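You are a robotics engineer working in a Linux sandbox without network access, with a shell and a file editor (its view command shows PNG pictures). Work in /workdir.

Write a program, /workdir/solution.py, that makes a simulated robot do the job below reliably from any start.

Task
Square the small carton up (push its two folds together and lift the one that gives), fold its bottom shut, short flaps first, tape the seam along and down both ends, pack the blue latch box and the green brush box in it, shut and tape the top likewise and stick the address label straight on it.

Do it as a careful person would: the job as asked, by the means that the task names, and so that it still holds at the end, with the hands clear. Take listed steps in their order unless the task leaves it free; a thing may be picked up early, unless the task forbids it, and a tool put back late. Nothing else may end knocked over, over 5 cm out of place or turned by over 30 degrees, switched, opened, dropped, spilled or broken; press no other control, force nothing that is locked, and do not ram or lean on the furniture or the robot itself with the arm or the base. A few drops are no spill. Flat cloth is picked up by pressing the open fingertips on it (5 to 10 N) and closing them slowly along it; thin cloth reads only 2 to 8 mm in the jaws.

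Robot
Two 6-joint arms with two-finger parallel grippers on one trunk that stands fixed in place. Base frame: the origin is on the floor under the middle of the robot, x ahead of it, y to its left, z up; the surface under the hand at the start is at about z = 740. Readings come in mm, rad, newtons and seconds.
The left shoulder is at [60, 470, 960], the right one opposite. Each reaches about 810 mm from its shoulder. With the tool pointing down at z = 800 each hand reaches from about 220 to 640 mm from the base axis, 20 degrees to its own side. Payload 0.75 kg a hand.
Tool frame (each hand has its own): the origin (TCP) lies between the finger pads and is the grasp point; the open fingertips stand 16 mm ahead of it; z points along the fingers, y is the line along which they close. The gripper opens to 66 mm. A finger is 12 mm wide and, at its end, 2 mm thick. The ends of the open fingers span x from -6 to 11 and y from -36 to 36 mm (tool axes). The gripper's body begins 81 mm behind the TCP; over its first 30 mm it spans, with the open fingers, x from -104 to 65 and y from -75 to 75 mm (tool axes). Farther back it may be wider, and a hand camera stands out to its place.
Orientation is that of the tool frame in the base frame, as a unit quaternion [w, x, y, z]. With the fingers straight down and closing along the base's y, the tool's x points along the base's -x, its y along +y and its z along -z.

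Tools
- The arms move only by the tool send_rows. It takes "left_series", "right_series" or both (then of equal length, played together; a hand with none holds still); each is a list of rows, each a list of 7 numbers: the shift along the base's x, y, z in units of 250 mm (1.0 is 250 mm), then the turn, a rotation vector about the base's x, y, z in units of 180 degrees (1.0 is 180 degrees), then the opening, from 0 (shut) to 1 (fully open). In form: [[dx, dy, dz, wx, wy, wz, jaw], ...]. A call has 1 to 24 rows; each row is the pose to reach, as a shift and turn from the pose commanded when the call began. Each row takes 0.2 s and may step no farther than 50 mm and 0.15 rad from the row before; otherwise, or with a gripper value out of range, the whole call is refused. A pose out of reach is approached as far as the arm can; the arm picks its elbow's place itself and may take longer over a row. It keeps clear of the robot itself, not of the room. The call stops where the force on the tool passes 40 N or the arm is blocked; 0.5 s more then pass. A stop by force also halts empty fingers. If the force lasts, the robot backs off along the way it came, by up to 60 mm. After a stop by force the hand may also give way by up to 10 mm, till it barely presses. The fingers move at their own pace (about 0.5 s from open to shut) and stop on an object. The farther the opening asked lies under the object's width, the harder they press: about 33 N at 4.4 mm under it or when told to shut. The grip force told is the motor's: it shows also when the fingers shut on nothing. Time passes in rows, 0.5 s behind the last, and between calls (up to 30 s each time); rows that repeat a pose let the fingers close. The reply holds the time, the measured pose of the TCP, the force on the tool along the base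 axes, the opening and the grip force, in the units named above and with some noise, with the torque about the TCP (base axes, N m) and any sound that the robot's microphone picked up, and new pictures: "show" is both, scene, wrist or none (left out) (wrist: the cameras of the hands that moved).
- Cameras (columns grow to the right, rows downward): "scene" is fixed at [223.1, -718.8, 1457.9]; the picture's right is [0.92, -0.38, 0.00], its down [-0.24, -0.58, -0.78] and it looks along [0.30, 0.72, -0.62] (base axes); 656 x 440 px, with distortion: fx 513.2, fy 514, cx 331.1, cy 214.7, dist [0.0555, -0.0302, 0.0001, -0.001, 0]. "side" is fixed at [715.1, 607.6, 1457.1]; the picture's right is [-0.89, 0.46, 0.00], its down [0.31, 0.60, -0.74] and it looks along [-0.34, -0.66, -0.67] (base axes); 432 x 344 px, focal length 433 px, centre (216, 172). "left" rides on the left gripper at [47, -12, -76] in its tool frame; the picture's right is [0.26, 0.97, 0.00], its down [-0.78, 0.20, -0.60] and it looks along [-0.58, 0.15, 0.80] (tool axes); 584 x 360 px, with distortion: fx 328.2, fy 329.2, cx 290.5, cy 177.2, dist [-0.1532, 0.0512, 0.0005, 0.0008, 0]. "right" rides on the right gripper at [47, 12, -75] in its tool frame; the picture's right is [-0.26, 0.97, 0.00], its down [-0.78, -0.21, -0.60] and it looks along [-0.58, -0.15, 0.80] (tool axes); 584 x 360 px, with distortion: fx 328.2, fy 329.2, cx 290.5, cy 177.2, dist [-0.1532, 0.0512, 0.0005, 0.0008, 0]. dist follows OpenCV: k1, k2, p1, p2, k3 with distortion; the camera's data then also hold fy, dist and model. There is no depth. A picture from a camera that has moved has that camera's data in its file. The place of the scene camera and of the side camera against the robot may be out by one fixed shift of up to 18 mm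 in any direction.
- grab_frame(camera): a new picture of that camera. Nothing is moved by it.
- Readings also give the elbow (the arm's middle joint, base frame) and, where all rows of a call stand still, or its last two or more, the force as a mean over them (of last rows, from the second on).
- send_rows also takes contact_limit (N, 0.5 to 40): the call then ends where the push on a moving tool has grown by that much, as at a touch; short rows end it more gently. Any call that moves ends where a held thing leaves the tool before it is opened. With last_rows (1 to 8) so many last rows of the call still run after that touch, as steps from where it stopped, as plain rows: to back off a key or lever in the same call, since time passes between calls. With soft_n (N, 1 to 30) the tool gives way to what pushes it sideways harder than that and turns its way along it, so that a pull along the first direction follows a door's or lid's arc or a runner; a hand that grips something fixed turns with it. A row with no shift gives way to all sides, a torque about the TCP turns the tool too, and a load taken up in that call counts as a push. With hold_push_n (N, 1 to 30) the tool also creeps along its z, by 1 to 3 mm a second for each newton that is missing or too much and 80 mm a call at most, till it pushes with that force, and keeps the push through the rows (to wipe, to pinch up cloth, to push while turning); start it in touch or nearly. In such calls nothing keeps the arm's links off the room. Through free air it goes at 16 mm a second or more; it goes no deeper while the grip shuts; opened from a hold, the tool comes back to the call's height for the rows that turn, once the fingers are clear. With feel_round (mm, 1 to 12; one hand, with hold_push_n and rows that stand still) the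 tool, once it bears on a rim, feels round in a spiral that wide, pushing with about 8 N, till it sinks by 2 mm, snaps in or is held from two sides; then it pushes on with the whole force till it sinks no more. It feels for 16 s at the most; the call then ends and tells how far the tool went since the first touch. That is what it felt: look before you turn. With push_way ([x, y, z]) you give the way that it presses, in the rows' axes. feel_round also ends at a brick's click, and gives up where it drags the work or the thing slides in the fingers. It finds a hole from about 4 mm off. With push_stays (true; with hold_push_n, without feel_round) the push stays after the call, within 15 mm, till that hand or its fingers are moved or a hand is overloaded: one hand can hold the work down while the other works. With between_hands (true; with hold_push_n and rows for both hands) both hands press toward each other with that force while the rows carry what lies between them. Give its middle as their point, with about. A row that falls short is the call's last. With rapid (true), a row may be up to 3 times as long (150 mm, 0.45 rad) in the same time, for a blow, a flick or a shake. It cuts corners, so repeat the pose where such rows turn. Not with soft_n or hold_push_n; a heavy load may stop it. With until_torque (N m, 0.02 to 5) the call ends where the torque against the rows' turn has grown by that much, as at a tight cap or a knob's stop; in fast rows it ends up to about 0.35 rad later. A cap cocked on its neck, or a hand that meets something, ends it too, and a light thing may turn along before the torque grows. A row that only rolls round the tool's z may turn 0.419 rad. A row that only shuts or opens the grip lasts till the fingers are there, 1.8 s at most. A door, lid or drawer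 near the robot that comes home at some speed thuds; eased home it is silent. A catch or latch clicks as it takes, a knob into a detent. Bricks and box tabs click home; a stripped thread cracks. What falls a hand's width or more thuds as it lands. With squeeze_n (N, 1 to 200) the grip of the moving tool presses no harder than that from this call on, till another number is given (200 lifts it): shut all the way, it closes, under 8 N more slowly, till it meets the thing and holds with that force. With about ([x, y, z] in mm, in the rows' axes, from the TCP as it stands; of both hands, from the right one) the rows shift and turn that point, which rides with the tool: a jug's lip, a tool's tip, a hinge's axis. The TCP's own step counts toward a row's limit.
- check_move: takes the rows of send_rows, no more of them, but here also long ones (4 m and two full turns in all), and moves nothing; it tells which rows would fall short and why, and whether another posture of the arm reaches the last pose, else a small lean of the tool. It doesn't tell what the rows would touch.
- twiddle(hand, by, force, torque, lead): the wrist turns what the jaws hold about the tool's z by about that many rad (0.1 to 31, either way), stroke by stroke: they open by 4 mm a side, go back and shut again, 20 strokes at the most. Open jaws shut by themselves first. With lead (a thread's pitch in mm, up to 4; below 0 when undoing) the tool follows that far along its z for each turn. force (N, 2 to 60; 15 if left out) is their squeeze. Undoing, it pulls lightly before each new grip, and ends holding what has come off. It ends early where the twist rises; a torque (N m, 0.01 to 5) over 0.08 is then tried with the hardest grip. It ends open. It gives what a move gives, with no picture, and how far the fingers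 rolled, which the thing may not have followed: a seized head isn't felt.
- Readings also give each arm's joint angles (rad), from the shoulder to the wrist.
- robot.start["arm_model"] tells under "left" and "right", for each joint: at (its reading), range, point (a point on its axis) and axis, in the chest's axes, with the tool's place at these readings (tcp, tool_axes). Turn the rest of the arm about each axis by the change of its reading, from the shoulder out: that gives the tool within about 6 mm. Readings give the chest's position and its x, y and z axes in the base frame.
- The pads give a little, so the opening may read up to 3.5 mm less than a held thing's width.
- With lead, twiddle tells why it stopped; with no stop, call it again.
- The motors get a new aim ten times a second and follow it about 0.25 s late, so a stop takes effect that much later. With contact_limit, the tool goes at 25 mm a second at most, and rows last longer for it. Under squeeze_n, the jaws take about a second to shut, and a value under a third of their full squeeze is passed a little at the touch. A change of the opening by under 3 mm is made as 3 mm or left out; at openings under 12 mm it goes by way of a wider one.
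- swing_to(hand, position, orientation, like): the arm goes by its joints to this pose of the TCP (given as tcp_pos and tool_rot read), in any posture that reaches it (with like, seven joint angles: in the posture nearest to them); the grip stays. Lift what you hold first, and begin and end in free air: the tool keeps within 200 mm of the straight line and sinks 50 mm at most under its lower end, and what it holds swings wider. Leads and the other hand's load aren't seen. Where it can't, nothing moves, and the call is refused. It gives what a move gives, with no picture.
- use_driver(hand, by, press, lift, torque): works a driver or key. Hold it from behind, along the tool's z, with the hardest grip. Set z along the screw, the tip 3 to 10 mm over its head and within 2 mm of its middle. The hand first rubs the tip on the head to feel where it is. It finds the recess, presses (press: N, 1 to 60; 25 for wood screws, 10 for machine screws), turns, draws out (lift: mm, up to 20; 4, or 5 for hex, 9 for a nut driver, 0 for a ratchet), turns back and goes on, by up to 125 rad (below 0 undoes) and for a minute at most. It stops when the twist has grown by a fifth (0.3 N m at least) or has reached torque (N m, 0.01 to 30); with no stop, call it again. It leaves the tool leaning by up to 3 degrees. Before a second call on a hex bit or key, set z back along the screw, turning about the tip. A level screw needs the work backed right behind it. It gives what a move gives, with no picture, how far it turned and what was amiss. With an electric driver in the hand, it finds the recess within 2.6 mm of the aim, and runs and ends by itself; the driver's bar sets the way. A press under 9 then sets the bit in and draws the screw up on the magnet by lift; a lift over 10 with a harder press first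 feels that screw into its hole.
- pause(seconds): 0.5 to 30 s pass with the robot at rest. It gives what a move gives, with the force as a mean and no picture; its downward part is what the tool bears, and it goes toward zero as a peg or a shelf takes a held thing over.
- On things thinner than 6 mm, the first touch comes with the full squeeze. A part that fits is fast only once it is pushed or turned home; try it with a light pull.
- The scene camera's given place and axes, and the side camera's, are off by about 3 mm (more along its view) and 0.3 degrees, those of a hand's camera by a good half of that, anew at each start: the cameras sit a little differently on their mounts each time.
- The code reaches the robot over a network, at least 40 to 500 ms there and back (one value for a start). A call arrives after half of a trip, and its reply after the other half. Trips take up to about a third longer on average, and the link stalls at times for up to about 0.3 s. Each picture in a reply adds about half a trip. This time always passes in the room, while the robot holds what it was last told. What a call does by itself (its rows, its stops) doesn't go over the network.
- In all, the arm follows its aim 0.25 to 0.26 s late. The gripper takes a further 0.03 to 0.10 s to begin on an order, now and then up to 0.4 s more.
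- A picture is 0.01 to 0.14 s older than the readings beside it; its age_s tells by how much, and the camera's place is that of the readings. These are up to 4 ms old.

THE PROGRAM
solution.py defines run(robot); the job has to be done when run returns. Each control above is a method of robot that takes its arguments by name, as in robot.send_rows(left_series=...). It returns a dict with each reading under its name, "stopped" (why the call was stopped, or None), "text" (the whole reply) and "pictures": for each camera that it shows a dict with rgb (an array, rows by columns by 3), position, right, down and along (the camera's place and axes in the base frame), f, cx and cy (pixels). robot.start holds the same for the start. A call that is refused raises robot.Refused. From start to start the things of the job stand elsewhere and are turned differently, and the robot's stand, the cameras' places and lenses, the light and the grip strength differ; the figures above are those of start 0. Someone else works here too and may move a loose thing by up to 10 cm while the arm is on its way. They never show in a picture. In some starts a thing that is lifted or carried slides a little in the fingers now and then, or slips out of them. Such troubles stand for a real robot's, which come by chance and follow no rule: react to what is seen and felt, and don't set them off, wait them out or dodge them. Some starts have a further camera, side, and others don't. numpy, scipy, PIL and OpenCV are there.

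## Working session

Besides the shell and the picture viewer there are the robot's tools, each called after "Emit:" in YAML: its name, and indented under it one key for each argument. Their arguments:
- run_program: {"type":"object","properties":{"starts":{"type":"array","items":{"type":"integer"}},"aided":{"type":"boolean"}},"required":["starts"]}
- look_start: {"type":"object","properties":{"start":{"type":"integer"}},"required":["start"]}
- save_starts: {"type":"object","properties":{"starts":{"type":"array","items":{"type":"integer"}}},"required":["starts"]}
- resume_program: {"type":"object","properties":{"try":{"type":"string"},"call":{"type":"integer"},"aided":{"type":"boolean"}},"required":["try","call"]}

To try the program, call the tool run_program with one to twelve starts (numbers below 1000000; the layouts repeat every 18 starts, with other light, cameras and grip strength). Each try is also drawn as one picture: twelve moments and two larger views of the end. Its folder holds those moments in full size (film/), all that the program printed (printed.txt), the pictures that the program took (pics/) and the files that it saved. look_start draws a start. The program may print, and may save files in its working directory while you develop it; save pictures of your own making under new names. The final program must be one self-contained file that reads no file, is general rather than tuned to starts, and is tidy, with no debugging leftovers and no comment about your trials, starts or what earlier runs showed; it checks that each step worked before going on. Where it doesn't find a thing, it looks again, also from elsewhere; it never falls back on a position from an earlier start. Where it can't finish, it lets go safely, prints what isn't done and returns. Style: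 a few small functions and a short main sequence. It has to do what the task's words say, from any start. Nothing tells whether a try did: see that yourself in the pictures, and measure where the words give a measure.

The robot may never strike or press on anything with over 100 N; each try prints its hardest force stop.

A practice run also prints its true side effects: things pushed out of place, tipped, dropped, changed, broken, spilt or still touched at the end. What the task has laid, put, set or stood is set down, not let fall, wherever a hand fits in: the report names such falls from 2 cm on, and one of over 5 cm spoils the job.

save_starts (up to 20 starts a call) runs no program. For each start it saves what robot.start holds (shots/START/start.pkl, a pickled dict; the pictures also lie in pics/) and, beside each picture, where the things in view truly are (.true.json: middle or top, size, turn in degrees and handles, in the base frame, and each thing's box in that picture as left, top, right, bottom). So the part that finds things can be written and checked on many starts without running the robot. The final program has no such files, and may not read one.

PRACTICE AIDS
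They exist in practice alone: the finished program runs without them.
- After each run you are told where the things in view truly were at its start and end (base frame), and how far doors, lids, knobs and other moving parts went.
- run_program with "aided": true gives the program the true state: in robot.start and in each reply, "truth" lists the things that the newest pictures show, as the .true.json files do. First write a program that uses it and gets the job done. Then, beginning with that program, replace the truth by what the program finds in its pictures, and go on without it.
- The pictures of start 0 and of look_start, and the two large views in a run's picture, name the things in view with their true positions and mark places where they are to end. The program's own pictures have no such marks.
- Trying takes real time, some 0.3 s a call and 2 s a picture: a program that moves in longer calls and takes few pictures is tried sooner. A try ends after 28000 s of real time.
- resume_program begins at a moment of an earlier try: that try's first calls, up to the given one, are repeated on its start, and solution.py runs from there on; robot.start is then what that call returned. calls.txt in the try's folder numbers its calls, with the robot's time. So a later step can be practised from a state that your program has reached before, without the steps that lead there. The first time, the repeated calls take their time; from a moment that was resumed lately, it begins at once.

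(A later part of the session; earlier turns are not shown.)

```bash
cd /workdir && wc -l src/*.py
```

```text
  437 src/a_motion.py
  251 src/b_sight.py
  157 src/c_look.py
  291 src/d_plan.py
  546 src/e_job.py
   23 src/f_run.py
 1705 total
```

```bash
cd /workdir && cat src/e_job.py | head -330
```

```text
# ---------------------------------------------------------------- the boxes

def take_box(b, kind):
    """Lifts a box with the left hand; gives it headed as it is held, and the hand's lean."""
    def hover(box):
        pose = box_pose(*plan_grip(b, box), 75)
        return moved(pose, 25 * pose[1][:, 0])

    if b.tries:
        locate(b, ['left'], b.found[kind.name])
    box, lean = plan_grip(b, approach(b, 'left', b.found[kind.name], hover))
    b.move({'left': box_pose(box, lean, 35)}, 20)
    b.trim('left')
    b.move({'left': box_pose(box, lean)}, 12)
    check(2 * box.half[2] - 6 < b.grip('left', 0) < 2 * box.half[1] + 3, f'the {kind.name} is not in the fingers')
    note(b, box)
    b.take_up('left', kind.name)
    b.shift({'left': 60 * Z}, 15)
    return box, lean


def set_box(b, lean, height, spot, cant=0.):
    """Lowers the box from a height onto a spot, lets go of it and comes up again."""
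    def over(up):
        return {'left': box_pose(spot, lean, up, cant)}

    arm = b.left
    b.travel(over(height))
    b.move(over(0.6 * height))
    b.trim('left')
    b.move(over(12), 15)
    b.move(over(-1), 4)
    check(arm.gap > 2 * spot.half[2] - 6 and arm.miss[2] < 20, f'the {spot.kind.name} has not got to its place')
    b.release('left', (arm.gap + 7) / SPAN)
    b.move(over(25), 8)
    b.move(over(height), 20)
    note(b, spot)


def park(b, box, lean):
    set_box(b, lean, 70, plan_parking(b, box, lean))


def make_room(b):
    """Chooses where to work, and moves the boxes out of the way."""
    b.work, b.packing = plan_work(b)
    traffic = traffic_of(b)
    for kind in sorted(SEATS, key=lambda kind: -b.found[kind.name].centre[1]):
        if min(parking_margins(b, *plan_grip(b, b.found[kind.name]), traffic)) < 12:
            park(b, *take_box(b, kind))
    b.home('left')


def is_packed(b, kind):
    """Looks into the carton: does the box lie there, clear of where the short flaps swing?"""
    carton, colour = b.found[CARTON], kind.colours.split('/')[0]
    inside = kind._replace(colours=colour + ' table white/tan orange', shape=lambda: kind.shape() + 2 * BOARD * Z)
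    spot = seat(carton, kind)[0]
    views = look(b, ['left'], spot.centre, 330)
    box, seen = recognise(views, made(inside, spot.place))
    if seen and agreement(views, colour + '/tan', solids_of(box))[0] > 0.6:
        along, across, _ = np.abs(carton.local(box.points())).max(axis=0)
        return along < 62 and across < WIDE / 2 + 6
    return False


def pack(b, kind):
    b.home('right')
    if not (b.tries and is_packed(b, kind)):
        box, lean = take_box(b, kind)
        if lean != LEAN:
            park(b, box, lean)
            box, lean = take_box(b, kind)
        set_box(b, lean, 185, *seat(b.found[CARTON], kind))
        check(is_packed(b, kind), f'the {kind.name} does not lie in its place in the carton')
    b.things.pop(kind.name, None)


# ---------------------------------------------------------------- squaring the carton up

def drag(b):
    """Slides and turns the flat carton under the right fingertips to where both hands can work on it."""
    for enough in (12, 10, 8, 6, 3, 0):
        carton = locate(b, ['right'], b.found[CARTON])
        margin = min(squaring_margins(b, carton))
        if carton.angles[0] > 8 or margin > enough:
            return carton
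        goal, reachable = plan_squaring(b, carton)
        if margin > reachable - 16 + enough:
            return carton
        R, lag = tilt(bearing(carton.centre - SHOULDER['right']), 0), 9 * unit(goal.at(75) - carton.at(75, 0, 0.1))
        b.travel({'right': tip(carton.at(75, 0, 50), R)})
        b.move({'right': tip(carton.at(75, 0, 9), R)}, 8, push={'right': -9 * Z})
        b.move({'right': tip(goal.at(75, 0, 9) + lag * (1, 1, 0), rot(Z, goal.heading - carton.heading) @ R)}, 8)
        b.shift({'right': 40 * Z}, 10, push={'right': 0 * Z})
        note(b, goal)
    raise Failed('the carton does not slide to where the hands can square it up')


def keep_level(b, level, finger=FOLD_FINGER, within=0.7):
    for _ in range(3):
        off = level - b.right.where(finger)[2]
        if abs(off) > within:
            b.shift({'right': 0.9 * off * Z}, 5)


def raise_fold(b, carton, higher):
    """Pushes the two folds together and lifts the one that gives, until the walls stand. False if it does not give."""
    def both(angle, out=0., up=0., left=0.):
        return {'left': stop_pose(carton, out, left), 'right': fold_pose(carton, angle, out, up)}

    def pushing(force, down=4):
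        return {'left': force * carton.along - down * Z, 'right': -force * carton.along}

    start = carton.angles[0] if carton.angles[0] > 8 else 2
    b.travel(both(start, 14, 70, 80), {'left': 0, 'right': 1})
    b.move(both(start, 12, 8, 15))
    b.trim(*HANDS)
    if start == 2:
        b.move(both(0, 12, -BOARD), 5, push={'left': -4 * Z, 'right': -8 * Z})
        level = b.right.where(FOLD_FINGER)[2] + 8.7 + higher
        b.move(both(2, 6, level - TABLE - 8.7), 5, push=pushing(0))
        keep_level(b, level)
        b.shift({h: 6 * SIDE[h] * carton.along for h in HANDS}, 4, push=pushing(8))
        keep_level(b, level)
        b.shift({h: 0 * Z for h in HANDS}, push=pushing(20))
        keep_level(b, level)
        b.move(both(13), 4)
    for angle in range(30, 91, 15):
        if angle > start:
            b.move(both(angle, 0, -4), 8, push=pushing(6))
        if angle == 45 and np.linalg.norm(b.right.where(FOLD_FINGER) - b.left.where()) > 362:
            b.move(both(2, 2, 0), 8, push=pushing(4))
            b.move(both(2, 20, 30, 30), push=pushing(0, 0))
            return False
    return True


def bend_walls(b, carton):
    """Pushes the walls past square and holds them down there, so that they spring back to square."""
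    b.move({'right': fold_pose(carton, 90, lean=10)}, 8, push={'right': -10 * Z - 3 * carton.along})
    b.shift({'left': 40 * Z - 30 * carton.along}, push={'left': 0 * Z})
    note(b, bent(carton, 90))
    b.home('left')
    b.move({'right': [fold_pose(carton, angle, lean=8) for angle in (100, 110, 120)]}, 8, push={'right': -10 * Z})
    b.move({'right': bend_pose(carton, 122, -33)}, 4, push={'right': -12 * Z})
    low = bend_pose(carton, 135, -40)
    b.move({'right': low}, 5, push={'right': -8 * Z})
    keep_level(b, (low[0] + low[1] @ TOP_FINGER)[2], TOP_FINGER, 2)
    b.wait(6)
    b.move({'right': [bend_pose(carton, *p) for p in ((120, -25), (105, 0), (90, 20, 20))]}, 6, push={'right': 0 * Z})
    b.shift({'right': 45 * Z})


def square_up(b):
    for higher in (0, 2, -2, 4, -3.5, 1, 0):
        carton = drag(b)
        if raise_fold(b, carton, higher):
            bend_walls(b, carton)
            check(abs(locate(b, HANDS, bent(carton, 90)).angles[0] - 90) < 12, 'the carton does not stay square')
            return
        b.home('left')
    raise Failed('neither fold of the carton gives')


def stand_up(b):
    """Takes the lying carton by a bottom flap and stands it on its top flaps."""
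    carton = b.found[CARTON]
    if carton.kind is LYING:
        b.home('left')
        b.travel({'right': pinch_pose(carton, 100, 12)}, {'right': 1})
        b.trim('right')
        b.move({'right': [pinch_pose(carton, 8, 12), pinch_pose(carton)]}, 15)
        check(1 < b.grip('right', 0) < 6, 'the flap is not in the fingers')
        b.take_up('right', CARTON)
        lifted = moved(pinch_pose(carton), 50 * Z)
        high = vec(max(380, lifted[0][0] - 40), -160, 1035)
        b.move({'right': [lifted] + [(high, rot(-carton.along, pitch) @ lifted[1]) for pitch in (45, 90)]
                + [hang_pose(b.work, up) for up in (110, 20)]}, 15)
        b.trim('right')
        b.move({'right': hang_pose(b.work, -1)}, 6)
        b.release('right', 0.6)
        note(b, bent(b.work, 90, 0, 0, 0, 0))
        b.shift({'right': 120 * Z})
    locate(b, HANDS, b.found[CARTON])


# ---------------------------------------------------------------- the flaps

def splay(b, place):
    """Pinches both long flaps, carries the carton to a place by them and bends them outward, out of the way."""
    def both(carton, *way):
        return {h: [splay_pose(carton, h, *p) for p in way] for h in HANDS}

    carton = b.found[CARTON]
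    b.travel({h: splay_pose(carton, h, 0, 52) for h in HANDS}, {h: 0.9 for h in HANDS})
    b.trim(*HANDS)
    b.move(both(carton, (0, 0)), 15)
    b.move(both(carton, (0, 0), (0, 0), (0, 0)), jaws={h: 0 for h in HANDS})
    check(all(1 < arm.gap < 6 for arm in b.arm.values()), 'the long flaps are not in the fingers')
    b.move(both(carton, (0, 8)), 12)
    b.move(both(place, (0, 8), (0, 0)), 12)
    note(b, made(carton.kind, place.place, [90, -40, 0, -40, 0]))
    b.move(both(place, *((bend, 0) for bend in (15, 30, 45, 60, SPLAY))), 12)
    b.wait(1)
    b.move(both(place, (60, 0), (42, 0)), 12)
    b.move(both(place, (42, 0), (42, 0)), jaws={h: 0.5 for h in HANDS})
    b.move(both(place, (42, 50), (15, 90)))
    carton = locate(b, HANDS, b.found[CARTON])
    check(max(carton.angles[[1, 3]]) < -22, 'the long flaps do not stay out')


def crease(b, carton, hand, skew=0.):
    """Pushes a short flap in and squeezes it against its wall, so that it stays in; the other hand keeps the carton square."""
    def push(speed, *points):
        b.move({hand: [crease_pose(carton, hand, *p) for p in points]}, speed, push={hand: -3.5 * Z})
        return b.arm[hand].miss[2] < 11

    b.move({hand: crease_pose(carton, hand, -22, 55)}, 20)
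    push(10, (0, 55), (25, 48), (42, 28))
    for more in (1, 4, -3, 7):
        if b.left.jaw == 0:
            b.move({'left': hold_pose(carton, 0, -more * np.sign(skew))}, 3)
        if push(8, (46, 0), (44, -18)):
            break
        push(10, (42, 28))
    else:
        raise Failed('a short flap does not go in')
    check(push(10, (42, -26), (36, -37)) and b.grip(hand, 17 / SPAN) < 26, 'a short flap does not fold down')
    b.wait(2)
    b.move({hand: crease_pose(carton, hand, 59, -18)}, 6, {hand: 1}, {hand: 0 * Z})


def fold_short_flaps(b, place):
    """Slides the carton to a place by one short flap, and folds first the other and then that one."""
    carton = b.found[CARTON]
    skew = carton.angles[0] - 90
    b.travel({'left': hold_pose(carton, 60, skew)}, {'left': 1})
    b.trim('left')
    b.move({'left': hold_pose(carton, 0, skew)}, 20)
    check(1 < b.grip('left', 0) < 6, 'the short flap is not in the fingers')
    b.move({'left': hold_pose(place, 0, skew)}, 8)
    carton = note(b, carton.to(place.place))
    b.travel({'right': crease_pose(carton, 'right', -22, 95)}, {'right': 1})
    crease(b, carton, 'right', skew)
    b.grip('left', 1)
    b.move({'left': [hold_pose(carton, 50), crease_pose(carton, 'left', -22, 95)]})
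    crease(b, carton, 'left')
    b.move({h: [crease_pose(carton, h, *p) for p in ((52, 10), (25, 95))] for h in HANDS}, 15)


def fold_long_flaps(b):
    def both(*way):
        return {h: [push_pose(carton, h, *p) for p in way] for h in HANDS}

    carton = locate(b, HANDS, bent(b.found[CARTON], 90, -40, 92, -40, 92))
    b.travel({h: moved(push_pose(carton, h, -65, 70), 90 * Z + 30 * SIDE[h] * carton.across) for h in HANDS}, {h: 0 for h in HANDS})
    b.trim(*HANDS)
    b.move(both((-68, 95), (-62, 60)), 20)
    b.move(both(*((bend, 55) for bend in range(-45, 46, 15))), 12)
    b.move(both(*((bend, 50) for bend in (60, 75, 90, 100))), 10)
    b.wait(1)
    b.move(both((60, 50), (35, 55), (10, 120)), 15)
    carton = locate(b, HANDS, bent(carton, 90, 52, 92, 52, 92))
    check(min(carton.angles[[1, 3]]) > 25, 'the long flaps do not fold in')


def shut(b):
    """Folds the short flaps in, then the long ones."""
    work = b.work if b.found[CARTON].kind is INVERTED else upright(b.work)
    fold_short_flaps(b, work)
    fold_long_flaps(b)


# ---------------------------------------------------------------- the tape

def take_gun(b):
    """Lifts the gun in an easy grip, so that it swings down until its handle bears on the hand, and then grips hard."""
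    if GUN.name in b.fallen:
        locate(b, ['right'], b.found[GUN.name])
    arm, gun = b.right, approach(b, 'right', b.found[GUN.name], lambda gun: rest_pose(gun, 140, 90))
    b.move({'right': rest_pose(gun, 55)}, 25)
    b.trim('right')
    b.move({'right': rest_pose(gun)}, 10)
    b.grip('right', 0, squeeze_n=14)
    check(17 < b.grip('right', 0) < 27, 'the tape gun is not in the fingers')
    b.take_up('right', GUN.name)
    b.found[GUN.name] = b.fallen.pop(GUN.name, gun)
    arm.origin = rest_pose(b.found[GUN.name])
    arm.load = (GUN_HULL - GRIP[0]) @ GRIP[1]
    arm.weight, arm.mass, arm.point = GUN_WEIGHT, (GUN_MASS - GRIP[0]) @ GRIP[1], -GRIP[0] @ GRIP[1]
    b.move({'right': rest_pose(gun, 180)}, 8)
    b.grip('right', 0, squeeze_n=200)


def put_back(b, hand):
    """Sets what a hand holds down where it belongs."""
    arm = b.arm[hand]
    name, origin = arm.holds, arm.origin
    b.shift({hand: 40 * Z}, 5, push={hand: 0 * Z})
    b.travel({hand: moved(origin, 175 * Z)})
    b.move({hand: moved(origin, 20 * Z)}, 8)
    arm.weight = 0
    b.move({hand: origin}, 5)
    b.release(hand, 1)
    note(b, b.found[name])
    b.move({hand: moved(origin, -90 * origin[1][:, 2])}, 20)


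def tidy_gun(b):
    """If the gun has slipped out of the hand, takes it back to its place."""
    if GUN.name in b.fallen:
        off = locate(b, ['right'], b.found[GUN.name]).points() - b.fallen[GUN.name].points()
        if np.linalg.norm(off, axis=1).max() > 30:
            take_gun(b)
            put_back(b, 'right')
        b.home('right')


def roll(b, carton, way, along=0., down=0., speed=4):
    """Takes the gun's roller through (along, up, pitch), pushing so; gives how far along and up it has got."""
    arm, force = b.right, along * carton.along - down * Z
    b.move({'right': [tape_pose(carton, *p, force) for p in way]}, speed, push={'right': force})
    p, R = arm.pose
    axle = R @ GRIP[1][2]
    return carton.local(p + turn(GUN_FLEX * (arm.torque @ axle) * axle) @ R @ arm.point)[::2] - (0, TOP)


def hold_down(b, pose, jaw):
    b.move({'left': moved(pose, 15 * Z)}, 10)
```

```bash
cd /workdir && sed -n 330,546p src/e_job.py; cat src/f_run.py
```

```text
    b.move({'left': moved(pose, 15 * Z)}, 10)
    b.move({'left': pose}, 5, {'left': jaw}, {'left': -16 * Z})
    check(abs(b.left.miss[2]) < 7, 'the long flaps do not lie flat')


def start_tape(b, carton):
    """Sticks the tape's end on the right-hand wall, and draws it up and onto the seam."""
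    for force in (6, 9, 12):
        roll(b, carton, [(-150, -55, 110)], speed=15)
        b.trim('right')
        roll(b, carton, [(-123, -55, 110)], force)
        b.wait(1)
        b.heard = ''
        roll(b, carton, [(-123, -8, 110)], force)
        if 'rip' in b.heard:
            break
        roll(b, carton, [(-150, -8, 110)])
    check('rip' in b.heard, 'the tape does not stick')
    roll(b, carton, [(-122, 8, 105), (-114, 16, 100), (-95, 16, 98)], 2)
    roll(b, carton, [(-85, 12, 98)], 2, 8)
    roll(b, carton, [(-50, 12, 100)], 2, 8, 5)


def draw_tape(b, carton):
    """Draws the tape along the seam, feels for the edge and rolls it down the wall; gives where that edge is."""
    roll(b, carton, [(30, 12, 92)], 0, 8, 10)
    roll(b, carton, [(75, 12, 50)], 0, 7, 10)
    _, top = roll(b, carton, [(100, 12, 33)], 0, 4.5, 6)
    for along in range(108, 150, 6):
        if roll(b, carton, [(along, 12, 33)], 0, 4.5)[1] < top - 9:
            break
    for down in range(2, 27, 4):
        if roll(b, carton, [(along + 2, top - down, 33)], -2, 1)[1] < top - 21:
            break
    along, _ = roll(b, carton, [(along, top - down - 4, 33)], -7)
    along, _ = roll(b, carton, [(along, top - 48, 33)], -7, 0, 5)
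    return along, top


def cut_tape(b, carton, along, top):
    """Tips the gun until its blade bears on the wall and the tape is heard to part."""
    b.heard = ''
    for down in (40, 31, 47):
        roll(b, carton, [(along, top - down, 35)], -5, 0, 5)
        for pitch in (47, 54, 61, 68):
            roll(b, carton, [(along, top - down, pitch)], -4, 0, 6)
            if 'snap' in b.heard:
                roll(b, carton, [(along + 10, top - down - 4, pitch), (along + 35, top - down, pitch)], speed=5)
                return
    raise Failed('the tape is not cut')


def tape_shows(b, hand, carton):
    """Whether a hand's camera sees tape from the middle of the seam to well down the wall at that hand's end."""
    def redness(along, down, across):
        pixels = view.project(np.array([carton.at(SIDE[hand] * along, a, TOP - down - d) for a in across for d in (-1, 0, 1)]))
        return np.median(sample(ratio, pixels, 1)) if sample(np.uint8(view.free), pixels).all() else np.nan

    target = carton.at(SIDE[hand] * LONG / 2, 0, 15)
    side = nearest(bearing(-SIDE[hand] * carton.along) - bearing(target - SHOULDER[hand]), 0, 360)
    spots = [(along, 0) for along in range(103, 0, -20)] + [(LONG / 2 + BOARD, down) for down in (15, 28)]
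    for view in look(b, [hand], target, 260, 48, 0.75 * side):
        ratio = cv2.blur(np.log(view.rgb[..., 0] / view.rgb[..., 1]), (3, 3))
        if any(redness(*spot, range(-12, 13, 3)) < redness(*spot, np.r_[-55:-35:4, 39:56:4]) + 0.035 for spot in spots):
            return False
    return True


def is_taped(b):
    carton = locate(b, HANDS, b.found[CARTON])
    return min(carton.angles[[1, 3]]) > 80 and all(tape_shows(b, hand, carton) for hand in HANDS)


def tape(b):
    """Tapes the seam along and down both ends, while the left hand holds the flaps down."""
    if b.tries and is_taped(b):
        return
    carton = b.found[CARTON]
    b.home('left')
    take_gun(b)
    b.travel({'right': tape_pose(carton, -165, -10, 100)})
    b.travel({'left': roof_pose(carton, 85)}, {'left': 1})
    b.trim('left')
    hold_down(b, roof_pose(carton), 0.5)
    carton = note(b, bent(carton, 90, 90, 90, 90, 90))
    start_tape(b, carton)
    b.shift({'left': 25 * Z}, 10, push={'left': 0 * Z})
    b.shift({'left': 30 * Z + 50 * carton.along + 40 * carton.across}, 25)
    b.travel({'left': side_pose(carton, 50, 30)}, {'left': 0})
    hold_down(b, side_pose(carton), 0)
    cut_tape(b, carton, *draw_tape(b, carton))
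    b.shift({'left': 25 * Z}, 10, push={'left': 0 * Z})
    b.shift({'left': 60 * Z + 130 * carton.across + 30 * carton.along}, 30, {'left': 1})
    b.home('left')
    put_back(b, 'right')
    check(is_taped(b), 'the tape does not run along the seam and down both ends')


# ---------------------------------------------------------------- turning the carton over

def turn_over(b):
    """Clamps the carton between two opposite edges, turns it onto its bottom and carries it to where it is packed."""
    def both(*way):
        return {h: [clamp_pose(carton, h, *p) for p in way] for h in HANDS}

    def pressing(force, yaw=0):
        return {h: -SIDE[h] * force * flat(carton.heading - diagonal + yaw) for h in HANDS}

    carton, diagonal = b.found[CARTON], bearing((LONG / 2 + BOARD, WIDE / 2 + BOARD))
    if carton.kind is INVERTED:
        b.travel({h: clamp_pose(carton, h, 940, 0, 45, 60) for h in HANDS}, {h: 1 for h in HANDS})
        b.move(both((844, 0, 30, 45)), 20)
        b.trim(*HANDS)
        b.move(both((844, 0, 30, 2)), 6, push=pressing(14))
        b.move(both((870, 0, 30, 2)), 8)
        b.move(both((955, 0, 10), (955, 90, 0)), 11)
        b.move(both((955, 180, -10), (835, 180, -35, 2, -10)), 11, push=pressing(14, -10))
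        b.move(both((812, 180, -35, 2, -10)), 5)
        b.move(both((814, 180, -35, 12, -10)), 6, push=pressing(0))
        b.move(both((816, 180, -35, 50, -10), (960, 180, -55, 60, -10)))
        carton = made(UPRIGHT, carton.place - (0, 0, 2 * diagonal + 10), [90, 0, 0, 0, 0])
    carton = locate(b, HANDS, carton)
    b.home('left')
    b.travel({'right': carry_pose(carton, 70)}, {'right': 0.8})
    b.move({'right': carry_pose(carton)}, 15)
    check(1 < b.grip('right', 0) < 6, 'the flap is not in the fingers')
    way = [carry_pose(carton.to(place), 12) for place in np.linspace(carton.place, b.packing.place, 4)]
    b.move({'right': way + [carry_pose(b.packing)]}, 15)
    b.grip('right', 0.6)
    b.shift({'right': 70 * Z})
    locate(b, HANDS, carton.to(b.packing.place))


# ---------------------------------------------------------------- the label

def peel_label(b):
    """Pinches the label's free end and peels it off the feeder; gives the hand that has it."""
    hand, pitch = plan_label(b, b.found[LABEL.name])
    b.home(*HANDS)
    label = approach(b, hand, b.found[LABEL.name], lambda label: peel_pose(label, pitch, -45, 60), 0.7)
    b.move({hand: peel_pose(label, pitch, -30, 0)}, 15)
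    b.trim(hand)
    b.move({hand: peel_pose(label, pitch, 0, -3)}, 10)
    b.move({hand: peel_pose(label, pitch, 0, 7)}, 3, {hand: 0.15})
    b.grip(hand, 0)
    b.take_up(hand, LABEL.name)
    b.move({hand: peel_pose(label, pitch, 10, 40)}, 5)
    b.move({hand: peel_pose(label, pitch, 20, 130)}, 8)
    return hand


def stick_label(b):
    """Lays the label lengthwise on a top flap, free end first, and dabs it down with the other hand."""
    def dab(along):
        b.move({other: dab_pose(carton, hand, along, 18)}, 15)
        b.move({other: dab_pose(carton, hand, along)}, 4, push={other: -6 * Z})

    def lift():
        b.shift({other: 22 * Z}, 8, push={other: 0 * Z})

    carton, hand = b.found[CARTON], peel_label(b)
    other = OTHER[hand]
    b.travel({hand: lay_pose(carton, hand, 40, 120)})
    b.move({hand: lay_pose(carton, hand, 25, 65)}, 12)
    b.trim(hand)
    b.move({hand: [lay_pose(carton, hand, *p) for p in ((25, 50), (32, 35), (37, 20), (39, 7))]}, 5)
    b.travel({other: dab_pose(carton, hand, -35, 70)}, {other: 0})
    b.trim(other)
    for along in (-40, -15):
        dab(along)
        lift()
    dab(0)
    b.move({hand: lay_pose(carton, hand, 39, 9)}, 5)
    b.release(hand, 0.15)
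    b.move({hand: [lay_pose(carton, hand, 50, 9), lay_pose(carton, hand, 75, 12)]}, 4)
    b.move({hand: lay_pose(carton, hand, 150, 60)}, 20)
    b.home(hand)
    for along in (25, 48):
        lift()
        dab(along)
    b.shift({other: 60 * Z}, 15, push={other: 0 * Z})
    label = locate(b, [other], made(STUCK, (*carton.at(0, 35 * SIDE[hand])[:2], carton.heading)))
    b.home(other)
    check(abs(label.heading - carton.heading) < 8, 'the label is stuck on askew')


# ---------------------------------------------------------------- the job

def let_go(b):
    """Sets down what the hands hold and takes them clear."""
    for hand, arm in b.arm.items():
        if not arm.holds:
            b.release(hand, min(1, (arm.gap + 12) / SPAN))
            b.move({hand: moved(arm.goal, 50 * Z - 40 * arm.goal[1][:, 2])}, 15, push={hand: 0 * Z})
            b.home(hand)
    for hand, arm in b.arm.items():
        if arm.holds:
            put_back(b, hand)
            b.home(hand)


JOB = (('find the things', survey),
       ('make room', make_room),
       ('square the carton up', square_up),
       ('stand it on its head', stand_up),
       ('open the bottom out', lambda b: splay(b, b.work)),
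       ('fold the bottom shut', shut),
       ('tape the bottom', tape),
       ('put the tape gun back', tidy_gun),
       ('turn the carton over', turn_over),
       ('open the top out', lambda b: splay(b, b.packing)),
       ('pack the blue box', lambda b: pack(b, BLUE)),
       ('pack the green box', lambda b: pack(b, GREEN)),
       ('fold the top shut', shut),
       ('tape the top', tape),
       ('stick the label on', stick_label),
       ('put the tape gun back', tidy_gun))
def attempt(b, name, step):
    """Does a step; after a failure the hands let go, and it is tried anew."""
    for b.tries in range(4):
        try:
            step(b)
            return True
        except (Failed, b.robot.Refused) as trouble:
            print(f'Trying to {name}: {trouble}.')
        for _ in range(3):
            with contextlib.suppress(Failed, b.robot.Refused):
                let_go(b)
                break
    return False


def run(robot):
    b = Body(robot)
    for done, (name, step) in enumerate(JOB):
        if not attempt(b, name, step):
            print('Not done:', '; '.join(name for name, _ in JOB[done:]))
            return
    b.home(*HANDS)
    print('The carton is packed, taped and labelled.')
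```

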